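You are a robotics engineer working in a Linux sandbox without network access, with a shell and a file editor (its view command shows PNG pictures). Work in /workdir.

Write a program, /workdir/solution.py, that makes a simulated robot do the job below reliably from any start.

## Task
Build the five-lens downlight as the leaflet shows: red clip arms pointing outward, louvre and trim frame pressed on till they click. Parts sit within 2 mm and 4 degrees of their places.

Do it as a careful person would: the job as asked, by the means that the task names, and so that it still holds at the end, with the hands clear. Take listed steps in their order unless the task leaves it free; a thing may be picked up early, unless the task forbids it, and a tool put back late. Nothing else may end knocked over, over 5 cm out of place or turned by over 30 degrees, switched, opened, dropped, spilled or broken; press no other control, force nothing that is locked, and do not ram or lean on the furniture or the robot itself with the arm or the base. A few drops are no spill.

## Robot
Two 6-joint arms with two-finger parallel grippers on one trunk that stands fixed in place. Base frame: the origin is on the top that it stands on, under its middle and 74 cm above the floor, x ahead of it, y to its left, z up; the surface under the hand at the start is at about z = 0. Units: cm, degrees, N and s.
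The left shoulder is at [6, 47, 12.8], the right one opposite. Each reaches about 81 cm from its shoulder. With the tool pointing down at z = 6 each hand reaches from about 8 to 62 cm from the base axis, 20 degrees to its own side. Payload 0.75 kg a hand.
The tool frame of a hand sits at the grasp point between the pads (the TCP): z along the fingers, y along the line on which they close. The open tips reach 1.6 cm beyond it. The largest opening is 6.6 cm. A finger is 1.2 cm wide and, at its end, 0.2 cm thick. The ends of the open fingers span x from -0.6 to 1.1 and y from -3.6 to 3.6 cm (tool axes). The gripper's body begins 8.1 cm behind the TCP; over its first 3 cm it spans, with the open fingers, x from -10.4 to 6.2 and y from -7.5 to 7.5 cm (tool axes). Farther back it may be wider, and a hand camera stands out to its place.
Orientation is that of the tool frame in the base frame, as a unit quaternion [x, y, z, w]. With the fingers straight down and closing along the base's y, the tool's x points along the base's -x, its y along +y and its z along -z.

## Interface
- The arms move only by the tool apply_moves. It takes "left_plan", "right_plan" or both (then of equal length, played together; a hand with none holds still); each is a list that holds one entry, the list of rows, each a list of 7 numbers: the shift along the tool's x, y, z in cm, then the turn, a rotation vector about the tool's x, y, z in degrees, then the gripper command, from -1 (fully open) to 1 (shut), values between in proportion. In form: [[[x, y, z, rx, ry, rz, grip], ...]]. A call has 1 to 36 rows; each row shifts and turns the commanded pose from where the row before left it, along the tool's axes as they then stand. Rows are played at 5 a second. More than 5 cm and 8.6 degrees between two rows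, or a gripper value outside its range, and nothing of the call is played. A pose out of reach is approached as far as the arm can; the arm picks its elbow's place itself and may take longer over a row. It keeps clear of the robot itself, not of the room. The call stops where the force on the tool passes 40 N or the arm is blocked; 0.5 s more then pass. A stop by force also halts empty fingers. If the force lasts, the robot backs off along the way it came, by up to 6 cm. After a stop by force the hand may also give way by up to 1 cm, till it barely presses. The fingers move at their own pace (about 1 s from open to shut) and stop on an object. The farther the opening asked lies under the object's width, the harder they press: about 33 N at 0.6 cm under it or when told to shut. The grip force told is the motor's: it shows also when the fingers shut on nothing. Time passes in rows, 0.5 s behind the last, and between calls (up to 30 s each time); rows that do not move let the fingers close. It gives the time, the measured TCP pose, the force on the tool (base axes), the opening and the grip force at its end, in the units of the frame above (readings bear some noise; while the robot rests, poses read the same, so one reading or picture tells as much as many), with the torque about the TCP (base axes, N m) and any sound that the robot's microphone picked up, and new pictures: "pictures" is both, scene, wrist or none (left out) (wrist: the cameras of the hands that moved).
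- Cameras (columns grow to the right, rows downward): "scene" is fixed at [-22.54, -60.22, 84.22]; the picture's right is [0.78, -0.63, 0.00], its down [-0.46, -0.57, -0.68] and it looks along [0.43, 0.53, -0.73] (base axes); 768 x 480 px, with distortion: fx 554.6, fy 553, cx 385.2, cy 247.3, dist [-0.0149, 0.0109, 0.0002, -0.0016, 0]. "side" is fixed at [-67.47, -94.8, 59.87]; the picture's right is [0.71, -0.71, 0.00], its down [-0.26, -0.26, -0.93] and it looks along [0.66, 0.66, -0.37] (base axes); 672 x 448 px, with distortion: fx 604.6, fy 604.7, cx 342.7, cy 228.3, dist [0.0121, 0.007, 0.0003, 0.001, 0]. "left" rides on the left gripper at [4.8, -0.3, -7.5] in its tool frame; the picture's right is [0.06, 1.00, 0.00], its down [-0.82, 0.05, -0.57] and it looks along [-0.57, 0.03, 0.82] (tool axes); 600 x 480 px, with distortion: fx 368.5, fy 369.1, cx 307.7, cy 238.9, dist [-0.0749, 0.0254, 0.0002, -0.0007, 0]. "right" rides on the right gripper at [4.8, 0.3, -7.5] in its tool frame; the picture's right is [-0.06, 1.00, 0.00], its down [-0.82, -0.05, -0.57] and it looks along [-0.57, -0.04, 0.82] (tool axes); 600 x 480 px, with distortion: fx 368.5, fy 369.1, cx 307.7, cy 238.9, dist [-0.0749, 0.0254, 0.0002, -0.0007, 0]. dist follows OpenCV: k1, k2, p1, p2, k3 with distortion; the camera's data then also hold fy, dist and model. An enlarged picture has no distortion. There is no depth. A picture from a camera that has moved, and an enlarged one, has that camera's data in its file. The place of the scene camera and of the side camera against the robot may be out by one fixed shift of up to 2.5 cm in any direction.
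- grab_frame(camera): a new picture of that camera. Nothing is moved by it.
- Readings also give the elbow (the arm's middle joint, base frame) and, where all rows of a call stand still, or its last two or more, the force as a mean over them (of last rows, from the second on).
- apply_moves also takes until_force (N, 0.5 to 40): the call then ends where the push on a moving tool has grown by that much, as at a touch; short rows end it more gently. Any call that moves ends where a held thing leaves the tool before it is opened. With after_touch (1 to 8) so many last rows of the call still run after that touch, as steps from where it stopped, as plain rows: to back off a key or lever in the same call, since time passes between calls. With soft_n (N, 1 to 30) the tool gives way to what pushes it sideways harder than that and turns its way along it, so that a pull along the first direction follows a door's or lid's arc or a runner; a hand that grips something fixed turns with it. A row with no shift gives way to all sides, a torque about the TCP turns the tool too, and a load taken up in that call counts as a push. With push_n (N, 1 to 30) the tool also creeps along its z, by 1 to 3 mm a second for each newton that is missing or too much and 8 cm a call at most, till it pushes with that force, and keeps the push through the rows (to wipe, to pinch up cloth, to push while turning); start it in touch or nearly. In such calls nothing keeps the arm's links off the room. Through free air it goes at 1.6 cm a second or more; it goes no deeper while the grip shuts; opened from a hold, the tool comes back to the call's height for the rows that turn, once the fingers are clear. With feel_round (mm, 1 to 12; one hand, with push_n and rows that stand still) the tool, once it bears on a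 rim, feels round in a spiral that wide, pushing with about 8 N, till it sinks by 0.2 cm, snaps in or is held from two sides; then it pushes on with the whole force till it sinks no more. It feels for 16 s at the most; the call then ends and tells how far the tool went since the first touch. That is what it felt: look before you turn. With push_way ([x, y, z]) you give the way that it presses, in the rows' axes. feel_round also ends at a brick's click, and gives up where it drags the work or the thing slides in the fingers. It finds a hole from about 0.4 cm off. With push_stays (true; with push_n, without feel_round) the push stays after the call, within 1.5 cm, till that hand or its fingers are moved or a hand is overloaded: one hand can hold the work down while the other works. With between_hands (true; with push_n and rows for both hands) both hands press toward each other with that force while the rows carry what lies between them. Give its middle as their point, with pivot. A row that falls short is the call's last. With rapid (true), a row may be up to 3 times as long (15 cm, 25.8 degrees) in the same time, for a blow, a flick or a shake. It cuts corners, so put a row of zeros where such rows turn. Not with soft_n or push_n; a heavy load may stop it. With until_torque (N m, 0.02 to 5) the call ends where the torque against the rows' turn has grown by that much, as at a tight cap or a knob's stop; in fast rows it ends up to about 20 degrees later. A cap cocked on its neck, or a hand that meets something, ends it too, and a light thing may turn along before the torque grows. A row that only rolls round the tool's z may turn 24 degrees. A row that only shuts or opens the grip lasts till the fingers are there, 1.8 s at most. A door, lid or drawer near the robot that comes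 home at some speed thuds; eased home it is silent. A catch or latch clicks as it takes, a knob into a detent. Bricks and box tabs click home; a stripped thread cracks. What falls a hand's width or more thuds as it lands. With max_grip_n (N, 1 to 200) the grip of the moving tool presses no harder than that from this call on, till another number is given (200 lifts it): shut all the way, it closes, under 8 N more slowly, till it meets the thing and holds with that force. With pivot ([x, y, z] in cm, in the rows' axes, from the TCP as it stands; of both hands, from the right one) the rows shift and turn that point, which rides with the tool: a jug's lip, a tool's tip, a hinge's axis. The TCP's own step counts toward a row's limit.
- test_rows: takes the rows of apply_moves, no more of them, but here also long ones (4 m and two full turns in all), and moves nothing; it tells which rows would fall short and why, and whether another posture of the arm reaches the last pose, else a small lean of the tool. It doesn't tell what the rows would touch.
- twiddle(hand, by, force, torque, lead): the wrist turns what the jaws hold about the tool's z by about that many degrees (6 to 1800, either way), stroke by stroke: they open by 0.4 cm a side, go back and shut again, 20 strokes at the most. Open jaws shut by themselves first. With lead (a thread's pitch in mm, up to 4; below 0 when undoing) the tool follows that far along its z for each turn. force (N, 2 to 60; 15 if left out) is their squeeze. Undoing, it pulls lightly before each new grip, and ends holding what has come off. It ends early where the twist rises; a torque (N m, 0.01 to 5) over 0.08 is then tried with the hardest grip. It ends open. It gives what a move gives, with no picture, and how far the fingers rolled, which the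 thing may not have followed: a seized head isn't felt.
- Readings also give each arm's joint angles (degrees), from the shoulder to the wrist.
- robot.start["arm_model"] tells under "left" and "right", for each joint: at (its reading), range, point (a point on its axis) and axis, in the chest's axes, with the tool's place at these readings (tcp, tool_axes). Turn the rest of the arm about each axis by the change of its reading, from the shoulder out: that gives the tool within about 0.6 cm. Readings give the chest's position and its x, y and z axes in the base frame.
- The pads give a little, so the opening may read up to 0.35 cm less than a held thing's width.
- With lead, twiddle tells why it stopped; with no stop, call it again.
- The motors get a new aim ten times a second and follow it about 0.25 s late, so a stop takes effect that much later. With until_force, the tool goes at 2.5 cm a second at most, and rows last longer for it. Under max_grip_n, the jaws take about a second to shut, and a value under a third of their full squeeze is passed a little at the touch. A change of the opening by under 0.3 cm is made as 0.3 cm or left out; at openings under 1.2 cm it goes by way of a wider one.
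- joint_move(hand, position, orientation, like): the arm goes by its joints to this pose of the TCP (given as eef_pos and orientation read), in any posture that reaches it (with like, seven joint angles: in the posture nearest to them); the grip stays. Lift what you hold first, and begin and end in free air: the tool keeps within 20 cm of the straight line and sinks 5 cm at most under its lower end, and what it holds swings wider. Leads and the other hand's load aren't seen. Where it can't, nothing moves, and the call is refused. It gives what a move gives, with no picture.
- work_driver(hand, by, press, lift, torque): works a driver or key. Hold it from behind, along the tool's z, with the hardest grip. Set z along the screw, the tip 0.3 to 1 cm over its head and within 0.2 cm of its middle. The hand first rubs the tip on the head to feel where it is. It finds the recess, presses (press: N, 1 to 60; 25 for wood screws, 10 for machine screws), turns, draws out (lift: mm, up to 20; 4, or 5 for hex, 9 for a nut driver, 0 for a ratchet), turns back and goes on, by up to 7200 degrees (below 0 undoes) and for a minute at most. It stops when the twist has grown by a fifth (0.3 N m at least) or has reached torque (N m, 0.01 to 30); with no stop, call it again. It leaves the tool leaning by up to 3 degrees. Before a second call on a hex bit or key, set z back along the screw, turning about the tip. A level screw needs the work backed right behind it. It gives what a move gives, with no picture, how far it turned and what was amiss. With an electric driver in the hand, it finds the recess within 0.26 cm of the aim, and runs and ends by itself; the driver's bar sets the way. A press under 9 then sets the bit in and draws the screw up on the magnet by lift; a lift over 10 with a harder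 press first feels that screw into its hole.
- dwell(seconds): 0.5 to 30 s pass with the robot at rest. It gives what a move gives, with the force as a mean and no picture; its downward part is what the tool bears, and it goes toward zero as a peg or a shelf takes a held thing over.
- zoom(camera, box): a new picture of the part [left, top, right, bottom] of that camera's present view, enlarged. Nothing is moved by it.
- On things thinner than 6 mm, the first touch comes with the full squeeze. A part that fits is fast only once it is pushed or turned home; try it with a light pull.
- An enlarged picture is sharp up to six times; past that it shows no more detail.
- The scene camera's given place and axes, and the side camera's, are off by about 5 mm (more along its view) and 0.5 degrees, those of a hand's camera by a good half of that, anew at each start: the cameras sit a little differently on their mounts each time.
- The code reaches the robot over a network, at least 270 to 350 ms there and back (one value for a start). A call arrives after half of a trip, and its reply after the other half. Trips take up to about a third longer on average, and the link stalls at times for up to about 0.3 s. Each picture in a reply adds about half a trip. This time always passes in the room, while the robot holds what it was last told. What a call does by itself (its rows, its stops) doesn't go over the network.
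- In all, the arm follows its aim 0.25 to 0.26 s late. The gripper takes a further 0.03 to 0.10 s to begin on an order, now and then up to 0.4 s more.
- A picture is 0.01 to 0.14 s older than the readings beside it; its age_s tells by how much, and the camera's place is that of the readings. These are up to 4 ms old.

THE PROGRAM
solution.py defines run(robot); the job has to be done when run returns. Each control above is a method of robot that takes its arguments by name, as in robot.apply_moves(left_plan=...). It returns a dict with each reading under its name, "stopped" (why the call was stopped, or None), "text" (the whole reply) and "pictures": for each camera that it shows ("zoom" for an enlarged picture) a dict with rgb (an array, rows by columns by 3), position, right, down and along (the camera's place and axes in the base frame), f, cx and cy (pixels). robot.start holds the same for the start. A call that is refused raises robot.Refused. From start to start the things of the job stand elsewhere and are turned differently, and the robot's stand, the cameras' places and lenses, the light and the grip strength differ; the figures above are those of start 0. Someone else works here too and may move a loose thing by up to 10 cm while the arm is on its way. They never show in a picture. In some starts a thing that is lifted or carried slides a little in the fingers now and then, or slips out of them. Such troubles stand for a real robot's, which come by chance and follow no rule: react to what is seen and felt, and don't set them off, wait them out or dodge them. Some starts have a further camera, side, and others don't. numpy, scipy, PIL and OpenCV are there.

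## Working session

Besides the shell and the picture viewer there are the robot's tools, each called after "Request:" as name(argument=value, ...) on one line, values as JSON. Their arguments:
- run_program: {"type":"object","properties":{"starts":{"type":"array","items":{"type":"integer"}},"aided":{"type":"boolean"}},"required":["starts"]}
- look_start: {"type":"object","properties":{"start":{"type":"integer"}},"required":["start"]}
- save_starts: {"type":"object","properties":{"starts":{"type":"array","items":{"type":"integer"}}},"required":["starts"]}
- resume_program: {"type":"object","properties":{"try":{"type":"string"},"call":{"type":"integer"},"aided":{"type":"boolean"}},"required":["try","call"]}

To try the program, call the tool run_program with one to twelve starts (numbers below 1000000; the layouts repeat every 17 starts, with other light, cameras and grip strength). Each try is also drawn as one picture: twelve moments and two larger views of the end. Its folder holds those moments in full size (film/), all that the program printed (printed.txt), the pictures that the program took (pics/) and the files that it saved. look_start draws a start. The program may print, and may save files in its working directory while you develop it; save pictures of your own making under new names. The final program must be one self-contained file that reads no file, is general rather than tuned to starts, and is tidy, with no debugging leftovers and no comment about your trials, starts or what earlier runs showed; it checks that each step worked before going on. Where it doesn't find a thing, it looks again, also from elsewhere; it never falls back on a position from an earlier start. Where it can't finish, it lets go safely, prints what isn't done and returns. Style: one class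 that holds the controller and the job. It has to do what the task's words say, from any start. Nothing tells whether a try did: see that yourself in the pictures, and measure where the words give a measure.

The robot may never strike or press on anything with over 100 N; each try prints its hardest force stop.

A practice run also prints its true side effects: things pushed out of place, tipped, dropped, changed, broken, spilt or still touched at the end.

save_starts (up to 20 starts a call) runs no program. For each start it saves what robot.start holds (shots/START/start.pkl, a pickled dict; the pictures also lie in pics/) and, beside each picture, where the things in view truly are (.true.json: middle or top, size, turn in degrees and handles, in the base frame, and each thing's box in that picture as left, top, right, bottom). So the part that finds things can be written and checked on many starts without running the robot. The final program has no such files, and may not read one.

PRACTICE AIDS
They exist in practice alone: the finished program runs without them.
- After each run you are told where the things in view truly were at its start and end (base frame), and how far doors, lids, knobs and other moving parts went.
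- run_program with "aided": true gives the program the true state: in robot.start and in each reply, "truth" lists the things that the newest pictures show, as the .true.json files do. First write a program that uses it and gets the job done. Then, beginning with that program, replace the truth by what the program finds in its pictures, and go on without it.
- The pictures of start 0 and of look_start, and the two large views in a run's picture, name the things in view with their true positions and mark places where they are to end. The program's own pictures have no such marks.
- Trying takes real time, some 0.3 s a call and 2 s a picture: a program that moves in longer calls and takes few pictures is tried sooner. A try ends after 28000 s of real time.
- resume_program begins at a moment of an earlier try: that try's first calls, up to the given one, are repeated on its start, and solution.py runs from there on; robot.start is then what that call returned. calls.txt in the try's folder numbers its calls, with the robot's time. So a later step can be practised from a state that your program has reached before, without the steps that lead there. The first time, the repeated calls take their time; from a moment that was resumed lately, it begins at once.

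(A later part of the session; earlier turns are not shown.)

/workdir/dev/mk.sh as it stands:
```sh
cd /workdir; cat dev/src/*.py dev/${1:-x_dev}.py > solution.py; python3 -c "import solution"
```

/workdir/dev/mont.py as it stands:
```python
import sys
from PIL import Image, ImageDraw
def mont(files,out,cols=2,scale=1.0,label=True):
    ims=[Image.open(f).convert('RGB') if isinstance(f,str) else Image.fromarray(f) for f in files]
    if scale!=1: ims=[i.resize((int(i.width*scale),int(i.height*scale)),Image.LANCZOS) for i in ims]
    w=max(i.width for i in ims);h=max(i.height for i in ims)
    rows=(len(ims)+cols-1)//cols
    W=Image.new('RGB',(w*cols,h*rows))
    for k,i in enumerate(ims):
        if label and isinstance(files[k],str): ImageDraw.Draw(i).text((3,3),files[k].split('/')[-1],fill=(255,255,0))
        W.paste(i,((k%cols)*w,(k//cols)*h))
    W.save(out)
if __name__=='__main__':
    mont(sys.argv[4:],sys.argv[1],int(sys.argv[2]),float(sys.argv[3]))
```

```bash
cd /workdir && cat dev/src/g_plan.py dev/src/h_job.py dev/x_dev.py dev/lib.py
```

```text
    # ---- planning

    def pose_costs(self, hand, poses, ignore=()):
        """How awkward hand poses are for the arm; infinite where it cannot take them up."""
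        joints = posture(hand, poses)
        room = self.arm_room(hand, joints, ignore=ignore, other_parked=True)
        freedom = joint_room(hand, joints - self.offsets[hand])
        cost = tilt_of(poses) / 20 + np.maximum(2.5 - room, 0) + np.maximum(4 - freedom, 0) / 2
        return np.where(room > 0.3, cost, np.inf)

    def pick_costs(self, hand, thing, pose=None, chosen=slice(None)):
        """Cost of picking a thing up, for each of its symmetries (rows) and grasps (columns)."""
        kind, pose = thing.kind, thing.pose if pose is None else pose
        choices, awkward = (values[chosen] for values in grasps(kind))
        poses = (pose @ symmetries(kind))[:, None] @ choices
        cost = np.where(np.abs(poses[..., 2, 1]) < 0.2, awkward, np.inf)
        ignore = [thing] + (self.assembly() if kind == "body" else [])
        for stage in (poses, poses @ shift(z=APPROACH), shift(z=5) @ poses):
            cost[cost < np.inf] += self.pose_costs(hand, stage[cost < np.inf], ignore) / 2
        fingers = np.vstack([finger_balls(WIDTH[kind] + spare) for spare in (0, PLAY)])
        floor = carry(pose, shape_of(kind).corners)[:, 2].min() - (kind == "board")
        room = self.clearance(placed_balls(poses[cost < np.inf], fingers), ignore, floor - 0.3)
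        cost[cost < np.inf] += np.where(room > 0, 8 * np.maximum(0.6 - room, 0), np.inf)
        return cost

    def place_costs(self, hand, kind, seat, choices):
        """Cost of bringing a part to a seat (in the base frame), by symmetry and grasp."""
        seats, aside = (seat @ symmetries(kind, True))[:, None], sidestep(kind)
        stages = (np.eye(4), shift(0, aside, HOVER), shift(0, -aside, HOVER), shift(0, 0, HOVER + 5))
        poses = np.array([seats @ stage @ choices for stage in stages])
        return self.pose_costs(hand, poses, self.assembly()).sum(0) / 2

    def direct_costs(self, hand, kind, seat):
        """For each grasp, the cost of fitting a part to a seat with it."""
        choices, costs = grasps(kind)
        good = suits(kind, choices)
        costs = np.full(len(costs), np.inf)
        costs[good] = self.place_costs(hand, kind, seat, choices[good]).min(0)
        return costs

    def free_places(self, balls, ignore):
        """Poses in the middle of the table at which balls have room, with that room."""
        x, y, heading = np.array(list(product(range(16, 44, 3), range(-18, 19, 3), range(0, 360, 15)))).T
        poses = turn(Z, heading)
        poses[:, 0, 3], poses[:, 1, 3] = x, y
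        room = self.clearance(placed_balls(poses, balls), ignore, floor=-9)
        return poses[room > 1.2], room[room > 1.2]

    def choose_site(self):
        """Where to build: the body's own place, unless another one is much easier."""
        body = self.known("body")[0]
        parts = [thing for thing in self.things if thing.kind in SEATS and thing.seat is None]
        picks = {(hand, part): self.pick_costs(hand, part).min(0) for hand in HANDS for part in parts}

        def cost(site):
            total = 0.0
            for kind in ("clip", "louvre", "lens"):
                for seat in SEATS[kind][::4 if kind == "lens" else 1]:
                    fitting = {hand: self.direct_costs(hand, kind, site @ seat) for hand in HANDS}
                    total += min(costs.min() for costs in fitting.values())
                    alike = [part for part in parts if part.kind == kind
                             or kind == "louvre" and part.kind not in SMALL]
                    for part in alike:
                        direct = min((picks[hand, part] + fitting[hand]).min() for hand in HANDS)
                        total += min(direct, 25) / (1 + (kind in SMALL))
                    if total == np.inf:
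                        return total
            return total

        sites, room = self.free_places(SITE_BALLS, [body])
        half = sites[:, 1, 0] >= 0
        sites, room = sites[half], np.minimum(room[half], 4)
        order = np.argsort(norm(sites[:, :2, 3] - [29, 2], axis=1) - 2 * room)[:70]
        options = [(cost(sites[i]) + 20 - 3 * room[i], sites[i]) for i in order]
        here = standing(*body.pose[:2, 3], heading_of(body.pose))
        if self.clearance(placed_balls(here, SITE_BALLS), [body], floor=-9) > 0:
            options.append((cost(here) - 12, None))
        best, site = min(options, key=lambda option: option[0], default=(np.inf, None))
        if best == np.inf:
            raise Setback("there is no room to build")
        return site

    def choose_rest(self, hand, seats):
        """Where to set the held part down, so that it can best be fitted from there."""
        part = self.held[hand]
        kind, grasp = part.kind, inv(part.in_hand)
        balls = part_balls(kind) + [0, 0, 0, 1.0]
        places, room = self.free_places(balls, [])
        body = self.known("body")[0].pose
        places = places[norm((places[:, None, :2, 3] - carry(body, SITE_BALLS[:, :3])[:, :2]), axis=-1).min(1) > 6]
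        fitting = {other: np.min([self.direct_costs(other, kind, body @ seat) for seat in seats], 0)
                   for other in HANDS}
        usual = ATTITUDES[kind][0] if kind in SMALL else np.eye(4)
        as_it_lay = turn(Z, -heading_of(part.pose)) @ shift(*-part.pose[:3, 3]) @ part.pose
        options = []
        for extra, attitude in ((0, usual), (30, as_it_lay)):
            poses = places @ resting(kind, attitude)
            cost = sum(self.pose_costs(hand, shift(z=z) @ poses @ grasp) for z in (0, 7)) / 2 + extra
            cost += norm(poses[:, :2, 3] - [28, 0], axis=1) / 4
            for i in [i for i in np.argsort(cost + self.random.uniform(0, 3, len(cost))) if cost[i] < np.inf][:60]:
                after = min((self.pick_costs(other, part, poses[i], costs < np.inf) + costs[costs < np.inf])
                            .min(initial=np.inf) for other, costs in fitting.items())
                options.append((cost[i] + min(after, 50), poses[i]))
            if options and min(option[0] for option in options) < 30:
                break
        if not options:
            raise Setback(f"there is no room to set the {kind} down")
        return min(options, key=lambda option: option[0])[1]

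    # ---- handling parts

    def choose_grasp(self, hand, thing, extra):
        """The best grasp, given an extra cost for each.  The thing's pose is turned to suit it."""
        poses = thing.pose @ symmetries(thing.kind)
        choices = grasps(thing.kind)[0]
        swing = np.abs(posture(hand, poses[:, None] @ choices) - self.joints(hand)).max(-1)
        cost = self.pick_costs(hand, thing) + extra + np.nan_to_num(swing) / 60
        if cost.min() == np.inf:
            raise Setback(f"the {thing.kind} cannot be gripped as planned")
        row, column = np.unravel_index(cost.argmin(), cost.shape)
        thing.pose = poses[row]
        return choices[column]

    def pick(self, hand, thing, extra=0.0):
        """Pick a thing up, steering the fingers round it by the hand's camera."""
        kind = thing.kind
        self.make_way_for(hand)
        self.opening[hand] = min(WIDTH[kind] + PLAY, FULL_GAP)
        for _ in range(3):
            grasp = self.choose_grasp(hand, thing, extra)
            above = thing.pose @ grasp @ shift(z=APPROACH)
            if norm(between(self.pose(hand), above) / [1, 1, 1, 5, 5, 5]) < 3.5 and thing.seen_by == hand:
                break
            if not self.travel(hand, above):
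                raise Setback(f"there is no way to the {kind}")
            if thing not in self.take_stock(hand):
                self.lose(thing)
                raise Setback(f"the {kind} is not where it was")
            thing.seen_by = hand
        for height in (3.0, 0.5):
            self.reach(hand, thing.pose @ grasp @ shift(z=height), 0.12)
            self.note(kind, self.track(self.look(hand), thing), thing)
        self.settle(hand, thing.pose @ grasp, 0.05)
        self.set_opening(hand, WIDTH[kind] - 1.0)
        thing.in_hand = inv(self.pose(hand)) @ thing.pose
        thing.in_hand[1, 3] = 0.0
        self.held[hand] = thing
        if abs(self.gap(hand) - WIDTH[kind] + 0.1) > 0.4:
            self.let_go(hand)
            raise Setback(f"the fingers missed the {kind}")
        self.glide(hand, shift(z=5) @ self.pose(hand), 1.0)
        self.check_hold(hand, self.grab(hand))

    def lose(self, thing):
        """Strike a thing off the list, and remember where to look for it first."""
        self.last_seen = [thing.pose[:2, 3]]
        if thing in self.things:
            self.things.remove(thing)

    def let_go(self, hand):
        """Open the fingers a little and lift them clear."""
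        part, self.held[hand] = self.held[hand], None
        self.note(part.kind, self.pose(hand) @ part.in_hand, part)
        self.set_opening(hand, max(WIDTH[part.kind], self.gap(hand)) + 0.9)
        self.glide(hand, shift(z=2.5) @ self.pose(hand), 0.6, rest=0)
        self.glide(hand, shift(z=4.5) @ self.pose(hand))

    def lower(self, hand, goal):
        """Step down to goal, keeping on line, or until something bears the hand.
        Returns the height that is left."""
        owed, free_aim = 0.0, self.aim[hand]
        while owed < 0.6:
            error = between(self.pose(hand), goal)
            height = -error[2]
            if height < 0.06:
                return height
            error[2] = -min(height + 0.03, 0.3)
            error[3:5] -= np.clip(error[3:5], -0.4, 0.4)
            if not self.nudge(hand, error * np.r_[[owed < 0.2] * 2, 1, [owed < 0.2] * 3]):
                raise Setback("the arm was stopped")
            sunk = height - (self.pose(hand) - goal)[2, 3]
            owed = max(owed - error[2] - 1.3 * sunk, 0.0)
            if sunk > 0.08:
                free_aim = self.aim[hand]
        self.play(hand, [free_aim])
        return (self.pose(hand) - goal)[2, 3]

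    def press(self, hand, most=34):
        """Push straight down, harder and harder, until it clicks.  Returns whether it did."""
        start, nominal = self.aim[hand], self.joints(hand)
        rates = jacobian(hand, nominal)
        give = -np.degrees(np.degrees(rates[2]) / 100 / STIFFNESS)  # of each joint, per newton
        wrist = (self.pose(hand) @ inv(WRIST_TO_PINCH))[:3, 3]
        trim, clicked = np.zeros(6), False
        for force in range(4, most + 1, 3):
            if not self.play(hand, [start + give * force + trim]):
                return False
            self.log("press", force, between(hand_pose(hand, nominal), self.pose(hand)), self.state[f"{hand}_wrist_force"], self.state["text"].count("click"))
            if "click" in self.state["text"]:
                clicked = True
                break
            drift = (self.pose(hand) @ inv(WRIST_TO_PINCH))[:3, 3] - wrist
            trim += posture(hand, shift(*-drift[:2]) @ hand_pose(hand, nominal)) - nominal
        pressed = self.aim[hand]
        self.play(hand, np.linspace(pressed, start, 4)[1:])
        return clicked

    def set_down(self, hand, pose):
        """Stand the held part on the table at pose."""
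        part = self.held[hand]
        if not self.travel(hand, shift(z=7) @ pose @ inv(part.in_hand)):
            raise Setback(f"there is no way to set the {part.kind} down")
        self.take_stock(hand)
        self.check_hold(hand, self.state["pictures"][hand])
        if self.clearance(placed_balls(pose, part_balls(part.kind)), floor=-9) < 0.3:
            raise Setback("something is in the way")
        goal = pose @ inv(part.in_hand)
        self.reach(hand, shift(z=1.2) @ goal, 0.3)
        self.lower(hand, shift(z=-1.5) @ goal)
        self.let_go(hand)
        part.seen_by = None

    def line_up(self, hand, seat):
        """The hand's pose with its part at hover height over a seat.  The part hides its seat,
        so the body is seen from both sides, which also cancels errors in the hand's heading."""
        part, body = self.held[hand], self.known("body")[0]
        aside = sidestep(part.kind)

        def goal(y, z):
            return body.pose @ seat @ shift(0, y, z) @ inv(part.in_hand)

        if not self.travel(hand, goal(aside, HOVER + 3.5)):
            raise Setback("there is no way to the body")
        fits = []
        for y in (None, aside, -aside):
            if y:
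                self.reach(hand, goal(y, HOVER), 0.3)
            picture = self.grab(hand)
            self.check_hold(hand, picture)
            try:
                fits.append(self.track(self.view(hand, picture), body, spread=(1.0, 2.0)))
            except Setback:
                body.seen_by = None
                raise
            self.note("body", fits[-1])
        self.log("two sides", seen_from(fits[1], fits[2]))
        self.note("body", moved(fits[1], between(fits[1], fits[2]) / 2))
        return goal(0, HOVER)

    def place(self, hand, seat):
        """Put the held part into a seat, given in the body's frame, and let go of it."""
        part = self.held[hand]
        hover = self.line_up(hand, seat)
        goal = shift(z=-HOVER) @ hover
        self.reach(hand, hover, 0.2)
        self.reach(hand, shift(z=ENTRY[part.kind] + 0.45) @ goal, 0.05, 0.8)
        self.log("entry", between(self.pose(hand), goal))
        height = self.lower(hand, shift(z=-0.3 * (part.kind in PRESSED)) @ goal)
        self.log("lowered", height, between(self.pose(hand), goal), self.state["text"].count("click"))
        height = (self.pose(hand) - goal)[2, 3]
        if height > ENTRY[part.kind] - 0.3:
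            self.glide(hand, shift(z=3) @ hover)
            raise Setback(f"the {part.kind} did not go in")
        if part.kind in PRESSED:
            self.press(hand)
        self.let_go(hand)

    def see_body(self, hand):
        """Look at the body from the side, and return that view."""
        for _ in range(3):
            if not self.search(["body"], self.last_seen):
                break
            body = self.known("body")[0]
            target = standing(*body.pose[:2, 3], heading_of(body.pose), 3.0)
            if not self.face(hand, target, 20, across=True):
                break
            view = self.look(hand)
            try:
                self.note("body", self.track(view, body, 15 if body.seen_by == hand else 45))
                body.seen_by = hand
                return view
            except Setback:
                if body not in self.take_stock(hand):
                    self.lose(body)
        raise Setback("the body cannot be seen")

    def inspect(self, hand, part, seat):
        """Check that a part sits in its seat, and if so count it as fitted."""
        view, body = self.see_body(hand), self.known("body")[0]
        found = fit(view, shape_of(part.kind), body.pose @ seat, [(self.product, body.pose)], spread=(0.3, 3.0))
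        error = seen_from(body.pose @ seat, found.pose)
        self.log("inspect", part.kind, round(found.support, 2), error)
        if found.support < 0.5 or norm(error[:3]) > 0.25 or norm(error[3:]) > 5:
            part.pose = found.pose
            raise Setback(f"the {part.kind} does not sit right")
        part.seat, part.pose = seat, body.pose @ seat
        self.product = make_shape(self.product.solids + [
            (carry(seat, corners), colour) for corners, colour in shape_of(part.kind).solids], 0.15)

    # ---- the job

    def free_seats(self, kind):
        taken = [thing.seat[:3, 3] for thing in self.things if thing.kind == kind and thing.seat is not None]
        return [seat for seat in SEATS[kind] if all(norm(seat[:3, 3] - place) > 1 for place in taken)]

    def holder(self):
        return next((hand for hand in HANDS if self.held[hand]), None)

    def set_up_body(self):
        """Leave the body where both arms can work on it, or carry it to such a place."""
        if not self.holder() and not self.search(["body"], self.last_seen):
            raise Setback("the body was not found")
        body, site = self.known("body")[0], self.choose_site()
        self.log("site", None if site is None else (site[:2, 3], heading_of(site)))
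        if site is None and not self.holder():
            return
        sites = site @ symmetries("body")
        if not self.holder():
            choices = grasps("body")[0]
            extra = {hand: sum(self.pose_costs(hand, shift(z=z) @ sites[:, None] @ choices, [body])
                               for z in (0, 7)).min(0) for hand in HANDS}
            hand = min(HANDS, key=lambda hand: (self.pick_costs(hand, body) + extra[hand]).min())
            self.pick(hand, body, extra[hand])
        hand = self.holder()
        self.set_down(hand, sites[self.pose_costs(hand, sites @ inv(body.in_hand)).argmin()])
        self.see_body(hand)

    def fetch(self, kind):
        """Pick up a part of this kind, if possible with a grasp that lets it be fitted."""
        if not self.search([kind, "body"], self.last_seen):
            raise Setback(f"no {kind} was found")
        body, options = self.known("body")[0], []
        for hand in HANDS:
            fitting = np.min([self.direct_costs(hand, kind, body.pose @ seat) for seat in self.free_seats(kind)], 0)
            extra = np.minimum(fitting, 40)
            for thing in self.known(kind):
                options.append(((self.pick_costs(hand, thing) + extra).min() - (body.seen_by == hand),
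                                hand, thing, extra))
        cost, hand, thing, extra = min(options, key=lambda option: option[0])
        self.log("fetch", kind, hand, round(cost, 1), thing.pose[:3, 3])
        if cost == np.inf:
            raise Setback(f"the {kind} is out of reach")
        if cost < 39 and body.seen_by != hand:
            self.see_body(hand)
        thing.seen_by = None
        self.pick(hand, thing, extra)

    def add(self, kind):
        """Fit one part of this kind, by way of the table if it needs a new grasp."""
        for _ in range(4):
            if not self.holder():
                self.fetch(kind)
            hand, body = self.holder(), self.known("body")[0]
            part, seats = self.held[hand], self.free_seats(kind)
            grasp = inv(part.in_hand)
            self.log("in hand", seen_from(np.eye(4), grasp), self.gap(hand))
            cost = np.array([self.place_costs(hand, kind, body.pose @ seat, grasp[None])[:, 0] for seat in seats])
            if suits(kind, grasp, spare=1.0) and cost.min() < np.inf:
                if body.seen_by != hand:
                    self.see_body(hand)
                cost += np.abs(symmetries(kind, True)[:, 0, 1]) * 3
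                number, variant = np.unravel_index(cost.argmin(), cost.shape)
                seat = seats[number] @ symmetries(kind, True)[variant]
                self.place(hand, seat)
                self.inspect(hand, part, seat)
                return
            self.set_down(hand, self.choose_rest(hand, seats))
        raise Setback(f"no grasp of the {kind} lets it be fitted")

    def recover(self):
        """After a setback, lift the hands clear and forget what they no longer hold."""
        for hand in HANDS:
            part = self.held[hand]
            if part and self.gap(hand) < WIDTH[part.kind] - 0.6:
                self.held[hand] = None
                self.lose(part)
                self.last_seen.insert(0, self.pose(hand)[:2, 3])
            if self.pose(hand)[2, 3] < 9:
                self.glide(hand, shift(z=10 - self.pose(hand)[2, 3]) @ self.pose(hand), 1.0)

    def persist(self, step, *arguments, tries=6):
        """Carry out a step, and try it again after a setback."""
        for attempt in range(tries):
            try:
                return step(*arguments)
            except Setback as setback:
                print(f"Setback: {setback}.")
                self.recover()
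                if attempt == tries - 1:
                    raise

    def build(self):
        """Do the whole job, and say what is left undone if that proves impossible."""
        steps = [kind for kind, seats in SEATS.items() for _ in seats]
        try:
            self.persist(self.survey)
            self.persist(self.search, ["body"] + steps)
            self.persist(self.set_up_body)
            while steps:
                self.persist(self.add, steps[0])
                steps.pop(0)
            print("The downlight is built.")
        except Setback:
            print("Not fitted:", ", ".join(steps))
        for hand in HANDS:
            self.park(hand)

    def log(self, *words):
        pass


def run(robot):
    Downlight(robot).build()


import time, pickle
np.set_printoptions(precision=2,suppress=True,linewidth=190)
NAMES={'narrow downlight body':'body','wide led board':'board','lens carrier':'carrier','cone lens':'lens','spring clip':'clip','glare louvre':'louvre','trim frame':'trim','leaflet':'leaflet','kitting board':'kit'}
class Spy:
    def __init__(s,robot): s.r=robot;s.n=0;s.start=robot.start;s.Refused=robot.Refused;s.d=None;s.calls=[]
    def __getattr__(s,k):
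        def f(**kw):
            s.n+=1;o=getattr(s.r,k)(**kw);t=o.get('text','')
            s.calls.append((s.n,k,{a:b for a,b in o.items() if a!='pictures'},{h:s.d.aim[h].copy() for h in HANDS}))
            if k=='apply_moves' and (o['stopped'] or any(w in t.lower() for w in('sound','click','thud','out of reach','heard'))):
                s.d.log('REPLY',o['stopped'],[l[:150] for l in t.split('\n') if any(w in l.lower() for w in('sound','click','thud','reach','heard','stop'))])
            return o
        return f
def run(robot):
    spy=Spy(robot);d=Downlight(spy);spy.d=d;F=open('log.txt','w')
    def log(*w): print('%d %.0fs'%(spy.n,d.state.get('time_s',0)),*w,file=F,flush=True)
    d.log=log
    rec=d.recover
    def recover():
        import sys
        log('SETBACK',sys.exc_info()[1]);rec()
    d.recover=recover
    add=d.add
    def add2(kind):
        pickle.dump({k:v for k,v in vars(d).items() if k in('offsets','doubt','aim','slack','opening','mount','held','things','product','last_seen')}|{'things':[vars(t) for t in d.things],'held':None,'product':None},open('ck_%d.pkl'%spy.n,'wb'));log('== add',kind);return add(kind)
    d.add=add2
    grab=d.grab;shots=[]
    def grab2(hand):
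        p=grab(hand);shots.append(dict(n=spy.n,hand=hand,pose=d.pose(hand),gap=d.gap(hand),mount=d.mount.get(hand),things=[dict(vars(t),held=t is d.held[hand]) for t in d.things],picture={k:v for k,v in p.items() if k!='rgb'},truth=d.state.get('truth')));return p
    d.grab=grab2
    try: d.build()
    finally:
        log('cpu %.0f'%time.process_time());pickle.dump((shots,spy.calls),open('trace.pkl','wb'))
import glob,pickle,json,sys,time
exec(compile(''.join(open(_f).read() for _f in sorted(glob.glob('/workdir/dev/src/*.py'))),'/workdir/solution.py','exec'))
sys.path.insert(0,'/workdir/dev')
from mont import mont
np.set_printoptions(precision=2,suppress=True,linewidth=170)
NAMES={'narrow downlight body':'body','wide led board':'board','lens carrier':'carrier','cone lens':'lens','spring clip':'clip','glare louvre':'louvre','trim frame':'trim','leaflet':'leaflet','kitting board':'kit'}
def truth(s,cams=('scene','side','left','right')):
    seen={}
    for c in cams:
        try: L=json.load(open(f'/workdir/shots/{s}/pics/000_{c}.true.json'))
        except FileNotFoundError: continue
        for t in (L if isinstance(L,list) else L['things']):
            if t['name'] in NAMES: seen[(t['name'],tuple(t['centre']))]=dict(t,kind=NAMES[t['name']])
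    return list(seen.values())
def start(s): return pickle.load(open(f'/workdir/shots/{s}/start.pkl','rb'))
def draw(view,items,k=1,crop=None,gamma=.7):
    im=cv2.resize((255*(view.rgb.clip(0,255)/255)**gamma*np.where(view.free>0,1,.6)[...,None]).astype(np.uint8),None,fx=k,fy=k,interpolation=cv2.INTER_CUBIC);al=[]
    for n,(sh,pose,*o) in enumerate(items):
        e=outline(view,sh,pose,o[0] if o else ())
        if len(e.points)==0: continue
        px=project(view,carry(pose,e.points));al.append(px)
        for u in px: cv2.circle(im,tuple(int(round(16*v)) for v in(u+.5)*k-.5),10,[(255,0,255),(0,0,255),(255,128,0)][n%3],-1,cv2.LINE_AA,4)
    if crop and al:
        al=np.vstack(al);a=np.maximum((al.min(0)-crop)*k,0).astype(int);b=((al.max(0)+crop)*k).astype(int);im=im[a[1]:b[1],a[0]:b[0]]
    return im
def pinch(D,c):
    P=shift(*D[c+'_eef_pos']);P[:3,:3]=Rotation.from_quat(D[c+'_orientation']).as_matrix();return P@TOOL_TO_PINCH
def survey(s):
    D,L=pickle.load(open(f'/workdir/runs/015_start{s}/survey.pkl','rb'));T=[dict(t,kind=NAMES[t['name']]) for t in D['truth'] if t['name'] in NAMES]
    V=[]
    for tag,c,p,st in L:
        v=make_view(p,camera_pose(p));v.picture=p
        if c in HANDS: v=masked(v,[carry(pinch(st,c),finger_corners(6.6,g,0,7.2)) for g in SIDES],20)
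        v.cam=c;v.tag=tag;v.state=st;V.append(v)
    return T,V
def diag(view,sh,pose,others=(),k=4,crop=10,gamma=.6,size=600):
    e=outline(view,sh,pose,others);px=project(view,carry(pose,e.points));off,st=edge_offsets(view,e,px,2);f=st*np.exp(-off**2)
    a=np.maximum(px.min(0)-crop,0).astype(int);b=(px.max(0)+crop).astype(int);sub=view.rgb[a[1]:b[1],a[0]:b[0]];k=min(size/max(sub.shape[:2]),10)
    im=cv2.resize((255*(sub.clip(0,255)/255)**gamma).astype(np.uint8),None,fx=k,fy=k,interpolation=cv2.INTER_CUBIC)
    for u,g in zip(px,f): cv2.circle(im,tuple(int(round(16*v)) for v in(u-a+.5)*k-.5),18,(255,0,255) if g>.5 else (255,255,0) if g>.1 else (0,80,255),-1,cv2.LINE_AA,4)
    return im
from PIL import Image
def trace(run):
    R=glob.glob(f'/workdir/runs/{run}*')[0];shots,calls=pickle.load(open(R+'/trace.pkl','rb'))
    F=sorted([f for f in glob.glob(R+'/pics/*.png') if f.endswith(('left.png','right.png'))],key=lambda f:int(f.split('/')[-1].split('_')[0]))[-len(shots):]
    for s,f in zip(shots,F): s['file']=f
    return R,shots,calls
def shot(R,sh,load=False):
    """rebuild a Downlight and its view at a picture"""
    f=sh['file'];p=dict(sh['picture'],rgb=np.array(Image.open(f).convert('RGB')))
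    d=Downlight.__new__(Downlight);h=sh['hand'];d.things=[];d.held={k:None for k in HANDS};d.mount={h:sh['mount']};d.pose=lambda _:sh['pose'];d.gap=lambda _:sh['gap'];so=list(shape_of('body').solids)
    for t in sh['things']:
        t=dict(t);hd=t.pop('held');th=Thing(**t);d.things.append(th)
        if hd: d.held[h]=th
        if th.seat is not None: so+=[(carry(th.seat,c),k) for c,k in shape_of(th.kind).solids]
    d.product=make_shape(so,.15) if len(so)>len(shape_of('body').solids) else shape_of('body')
    return d,d.view(h,p,load),p
def show(run,ns,out='v/a.png',cols=3,scale=1,k=1):
    R,S,_=trace(run);ims=[]
    for sh in S:
        if sh['n'] in ns:
            d,v,p=shot(R,sh,True);h=d.held[sh['hand']]
            it=[(d.shape(t),sh['pose']@t.in_hand if t is h else t.pose) for t in d.things if t.seat is None and t.kind!='leaflet']
            im=draw(v,it,k);cv2.putText(im,str(sh['n']),(5,20),0,.7,(255,255,0),2);ims.append(im)
    mont(ims,out,cols,scale)
```

```bash
cd /workdir && sh dev/mk.sh && ls runs | tail -5
```

```text
016_start24
016_start30
016_start31
017_start24
018_start11
```

Request:
run_program(starts=[11], aided=true)

```text
start 11: the program crashed; ended at 1372 s after 768 calls; force stops 1, the hardest at 41 N; side effects: lin louvre is still touched; picture: runs/019_start11/film.png
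truly, at the start (base frame, cm): narrow downlight body middle [35.2, 7.4, 1.4], turned 168.0 degrees; wide led board middle [31.5, 24.2, 1.7], turned -90.0 degrees; lens carrier middle [10.1, -27.0, 0.7], turned -152.0 degrees; cone lens middle [20.5, 13.7, 0.8], turned -98.0 degrees; cone lens middle [39.4, 38.5, 0.8], turned -83.0 degrees; cone lens middle [17.2, 1.5, 0.8], turned -49.0 degrees; cone lens middle [18.7, 27.9, 0.8], turned 95.0 degrees; cone lens middle [30.7, -7.4, 0.8], turned -96.0 degrees; spring clip middle [26.2, -0.8, 0.3], turned -28.0 degrees; spring clip middle [45.8, 26.2, 0.3], turned -13.0 degrees; glare louvre middle [27.3, -19.5, 1.3], turned 154.0 degrees; trim frame middle [53.3, -37.9, 0.6], turned 84.0 degrees; kitting board middle [31.5, 24.2, 1.0], turned -90.0 degrees
truly, at the end (base frame, cm): narrow downlight body middle [32.3, -2.5, 1.4], turned -92.0 degrees; wide led board middle [32.3, -2.5, 2.0], turned 89.0 degrees; lens carrier middle [32.3, -2.5, 2.7], turned 88.0 degrees; cone lens middle [32.4, 0.2, 3.1], turned 170.0 degrees; cone lens middle [32.4, 2.8, 3.1], turned 153.0 degrees; cone lens middle [32.2, -5.2, 3.1], turned -137.0 degrees; cone lens middle [32.3, -2.5, 3.1], turned -133.0 degrees; cone lens middle [32.2, -8.0, 3.1], turned -85.0 degrees; spring clip middle [32.1, -12.0, 2.0], turned -92.0 degrees; spring clip middle [32.6, 6.9, 2.0], turned 88.0 degrees; glare louvre middle [12.4, -8.1, 21.3], turned -10.0 degrees; trim frame middle [53.3, -37.9, 0.6], turned 84.0 degrees; kitting board middle [31.5, 24.2, 1.0], turned -90.0 degrees
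Setback: the body is not where it was.
Setback: the body is not where it was.
Setback: the body is not where it was.
Setback: the body is not where it was.
Setback: the body is not where it was.
Setback: the arm fell short.
Setback: the arm was stopped.
Setback: the body is not where it was.
Setback: the arm fell short.
Setback: the body is not where it was.
Setback: the body cannot be seen.
Traceback (most recent call last):
  File "solution.py", line 1652, in run
    try: d.build()
         ~~~~~~~^^
  File "solution.py", line 1606, in build
    self.persist(self.add, steps[0])
    ~~~~~~~~~~~~^^^^^^^^^^^^^^^^^^^^
  File "solution.py", line 1591, in persist
    return step(*arguments)
  File "solution.py", line 1646, in add2
    pickle.dump({k:v for k,v in vars(d).items() if k in('offsets','doubt','aim','slack','opening','mount','held','things','product','last_seen')}|{'things':[vars(t) for t in d.things],'held':None,'product':None},open('ck_%d.pkl'%spy.n,'wb'));log('== add',kind);return add(kind)
                                                                                                                                                                                                                                                                            ~~~^^^^^^
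  File "solution.py", line 1559, in add
    hand, body = self.holder(), self.known("body")[0]
                                ~~~~~~~~~~~~~~~~~~^^^
IndexError: list index out of range
```

```bash
cd /workdir && cut -c1-200 runs/019_start11/log.txt
```

```text
30 65s site (array([37., -3.]), np.float64(90.0))
33 74s SETBACK the body is not where it was
36 80s site (array([37., -3.]), np.float64(90.0))
39 88s SETBACK the body is not where it was
42 93s site (array([37., -3.]), np.float64(90.0))
45 101s SETBACK the body is not where it was
48 107s site (array([37., -3.]), np.float64(90.0))
83 169s == add board
83 169s fetch board left 1.7 [31.69 24.64  1.48]
104 203s in hand [  0.05   0.02  -0.27   0.59 -10.67  -0.04] 2.49
112 220s two sides [-0.06 -0.05  0.06 -0.94 -0.03 -0.1 ]
122 234s entry [-0.04  0.02 -1.59 -0.1   0.05 -0.04]
128 241s lowered 0.43523237293807426 [ 0.14 -0.12 -0.44 -0.52 -0.49  0.25] 0
134 254s inspect board 0.88 [-0.08 -0.05  0.07  0.07 -0.29 -0.2 ]
134 254s == add carrier
134 254s fetch carrier right 0.9 [ 10.98 -27.31  -0.03]
159 296s in hand [  0.06  -0.     0.29   0.45 -10.83   0.02] 2.58
166 310s two sides [ 0.22 -0.01 -0.05  1.02  0.77 -0.28]
177 325s entry [ 0.01 -0.03 -1.49 -0.25  0.21  0.17]
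182 331s lowered -0.018961897710381592 [-0.02  0.05  0.02 -0.01  0.28  0.23] 0
188 342s inspect carrier 0.83 [ 0.01  0.    0.07  0.05 -0.04  0.03]
188 342s == add lens
188 342s fetch lens right -0.9 [32.13 -8.6  -0.12]
209 375s in hand [-0.1  -0.01  1.02  0.47  0.48 -0.32] 2.22
217 388s two sides [-0.29  0.05  0.03  1.17 -0.34  0.04]
227 402s entry [ 0.04 -0.02 -1.53  0.22 -0.05 -0.07]
232 408s lowered 0.03096108145956933 [ 0.02  0.05 -0.03  0.46 -0.14 -0.09] 0
238 419s inspect lens 0.8 [ 0.06  0.1  -0.09  0.58  0.84 -0.05]
238 419s == add lens
238 419s fetch lens left 0.1 [40.11 38.59 -0.2 ]
265 464s in hand [ 0.04  0.01  0.85 -0.54 -0.39  0.1 ] 2.22
272 478s two sides [ 0.   -0.13 -0.08 -0.76  0.3   0.55]
283 494s entry [ 0.05 -0.23 -1.37 -0.16  0.01 -0.06]
294 508s lowered 0.07910261537704155 [-0.02 -0.   -0.08  0.08  0.08  0.58] 0
300 520s inspect lens 0.74 [ 0.04 -0.08 -0.14 -0.41  0.48  0.11]
300 520s == add lens
300 520s fetch lens left -0.8 [20.58 14.09 -0.36]
320 553s in hand [ 0.31  0.01  0.85 -1.1  -0.21 -0.33] 2.22
328 567s SETBACK the body is not where it was
328 567s == add lens
328 567s in hand [ 0.3   0.01  0.86 -0.57 -0.   -0.07] 2.22
338 588s SETBACK the body is not where it was
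338 588s == add lens
338 588s in hand [ 0.3   0.01  0.86 -0.74  0.18  0.14] 2.22
350 612s two sides [-0.23  0.12  0.35  1.01  1.66 -0.36]
354 618s entry [-0.02  0.04 -1.57  0.33  0.23 -0.02]
364 631s lowered 0.059977759450193346 [ 0.13  0.01 -0.06  0.09 -0.18  0.05] 0
370 642s inspect lens 0.87 [-0.01 -0.1  -0.2  -0.39  0.21  0.18]
370 642s == add lens
370 642s fetch lens left 1.6 [18.79 28.54 -0.37]
388 672s in hand [  0.01   0.02   0.91  -0.06 -10.65  -0.35] 2.22
399 691s two sides [-0.    0.01  0.07 -0.24  1.01 -0.1 ]
412 710s SETBACK the arm fell short
413 712s == add lens
413 712s in hand [  0.03   0.03   0.94   0.3  -10.28  -0.56] 2.22
428 733s two sides [ 0.01 -0.05  0.05 -0.91  0.67 -0.09]
439 748s entry [ 0.12 -0.27 -1.31 -0.52 -0.39 -0.05]
448 760s lowered 0.0981131074683752 [ 0.    0.05 -0.1   0.29 -0.23  0.01] 0
454 772s inspect lens 0.84 [ 0.03  0.08 -0.17  0.13 -0.01  0.14]
454 772s == add lens
454 772s fetch lens right 3.5 [17.33  1.75 -0.31]
478 820s in hand [ 0.06 -0.04  0.74 -0.49 -9.64 -0.1 ] 2.22
481 826s SETBACK the arm was stopped
481 826s == add lens
481 826s in hand [  0.26  -0.     0.82  -0.57 -29.62  -0.14] 2.22
488 843s two sides [-0.14 -0.03  0.09  0.7  -0.89 -0.05]
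498 858s entry [ 0.16  0.1  -1.32  0.11  0.07 -0.03]
505 866s lowered 0.6260551062847215 [ 0.02 -0.06 -0.63  0.18  0.05  0.38] 0
511 878s inspect lens 0.79 [-0.05 -0.07 -0.17 -0.13 -0.78 -0.15]
511 878s == add clip
511 878s fetch clip right 1.6 [26.09 -0.75  1.46]
527 918s in hand [ 0.12 -0.   -0.26  1.51 -0.91  0.27] 1.48
534 930s two sides [ 0.4   0.11  0.62 -0.44 -0.22 -0.72]
541 940s entry [-0.   -0.   -1.8   0.14 -0.01 -0.12]
548 949s lowered 0.6959583253141723 [ 0.12  0.12 -0.4   0.53 -0.59 -0.12] 0
549 950s press 4 [ 0.    0.    0.   -0.    0.    0.08] [-1.7, 0.1, 12.4] 0
550 952s press 7 [ 0.    0.    0.   -0.    0.    0.08] [-2.9, -2.6, 14.2] 0
551 953s press 10 [-0.01 -0.01 -0.    0.08  0.24 -0.17] [-3.4, -2.2, 17.1] 0
552 954s press 13 [-0.01 -0.01 -0.    0.33  0.31 -0.17] [-1.8, -2.8, 19.0] 0
553 955s press 16 [-0.01 -0.01 -0.01  0.33  0.31 -0.25] [0.0, 0.6, 22.1] 0
554 957s press 19 [-0.01 -0.02 -0.02  0.33  0.31 -0.49] [-0.5, -3.2, 24.4] 0
555 958s press 22 [-0.02 -0.03 -0.08  0.26  0.39 -0.82] [-2.1, -5.2, 26.6] 0
556 959s press 25 [-0.04 -0.07 -0.19  0.18  0.47 -0.82] [-4.4, -8.4, 26.9] 0
557 960s press 28 [-0.05 -0.08 -0.22  0.19  0.47 -1.15] [2.0, -2.0, 32.5] 0
558 962s press 31 [-0.05 -0.08 -0.22  0.19  0.47 -1.15] [0.1, -5.3, 36.4] 0
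559 963s press 34 [-0.05 -0.08 -0.22  0.2   0.46 -1.55] [-1.1, -10.0, 37.8] 0
566 975s inspect clip 0.69 [ 0.11 -0.02 -0.04 -0.86  2.68  0.22]
566 975s == add clip
566 975s fetch clip left 44.0 [45.29 26.83  1.26]
593 1036s in hand [  0.2    0.02  -0.49   0.66 -22.07   1.22] 1.48
607 1062s fetch clip left 2.4 [28.08  0.03  1.55]
628 1101s in hand [ 0.29  0.   -0.29 -0.5  -2.41  0.72] 1.48
635 1113s two sides [-0.02 -0.   -0.06  1.45 -0.43  0.32]
642 1123s entry [ 0.03 -0.   -1.7   0.04 -0.07  0.19]
649 1132s lowered 0.377300343964291 [ 0.06 -0.04 -0.08 -0.54 -0.47 -0.05] 0
650 1133s press 4 [-0.01 -0.    0.   -0.08 -0.08 -0.  ] [3.6, -5.1, 12.9] 0
651 1134s press 7 [-0.01 -0.    0.   -0.08 -0.08 -0.  ] [2.0, -3.9, 15.9] 0
652 1136s press 10 [-0.01 -0.   -0.   -0.08  0.08  0.  ] [-1.7, 1.4, 18.0] 0
653 1137s press 13 [-0.01 -0.   -0.01 -0.    0.    0.  ] [1.2, -0.7, 20.6] 0
654 1138s press 16 [-0.01  0.03 -0.03  0.16  0.16  0.  ] [-2.7, 3.2, 21.6] 0
655 1140s press 19 [-0.01  0.08 -0.17  0.33  0.31  0.17] [-1.0, 2.7, 23.9] 0
656 1141s press 22 [-0.01  0.08 -0.19  0.09  0.24  0.01] [4.3, -5.2, 28.1] 0
657 1142s press 25 [-0.01  0.08 -0.19 -0.07  0.23  0.33] [-0.7, 2.7, 30.0] 0
658 1143s press 28 [-0.02  0.08 -0.19 -0.15  0.32  0.34] [-3.0, 5.6, 30.5] 0
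659 1145s press 31 [-0.02  0.09 -0.19 -0.08  0.24  0.25] [-3.9, 8.7, 32.8] 0
660 1145s REPLY stopped in row 2 (left hand): the force on the tool passed its limit at 41 N (the readings are from after the stop); the commanded pose is now the measured one ['stops so far: 1, the h
666 1157s inspect clip 0.66 [ 0.11 -0.04 -0.03 -1.02  2.57  0.56]
666 1157s == add louvre
666 1157s fetch louvre right 0.1 [ 28.43 -20.46  -0.05]
696 1211s in hand [ 0.02 -0.01  0.95 -0.52  0.16  0.1 ] 3.32
701 1219s SETBACK the body is not where it was
702 1222s == add louvre
702 1222s in hand [ 0.03 -0.02  0.95 -0.59  0.16  0.1 ] 3.32
714 1244s two sides [-0.24 -0.09 -0.25  1.74  1.11  1.04]
715 1247s SETBACK the arm fell short
716 1249s == add louvre
716 1249s in hand [ 0.03 -0.01  0.96 -0.53  0.15  0.11] 3.32
719 1252s SETBACK the body is not where it was
719 1252s == add louvre
719 1252s in hand [ 0.01 -0.01  0.96 -0.51  3.12  0.33] 3.32
768 1371s SETBACK the body cannot be seen
768 1371s == add louvre
768 1371s cpu 186
```

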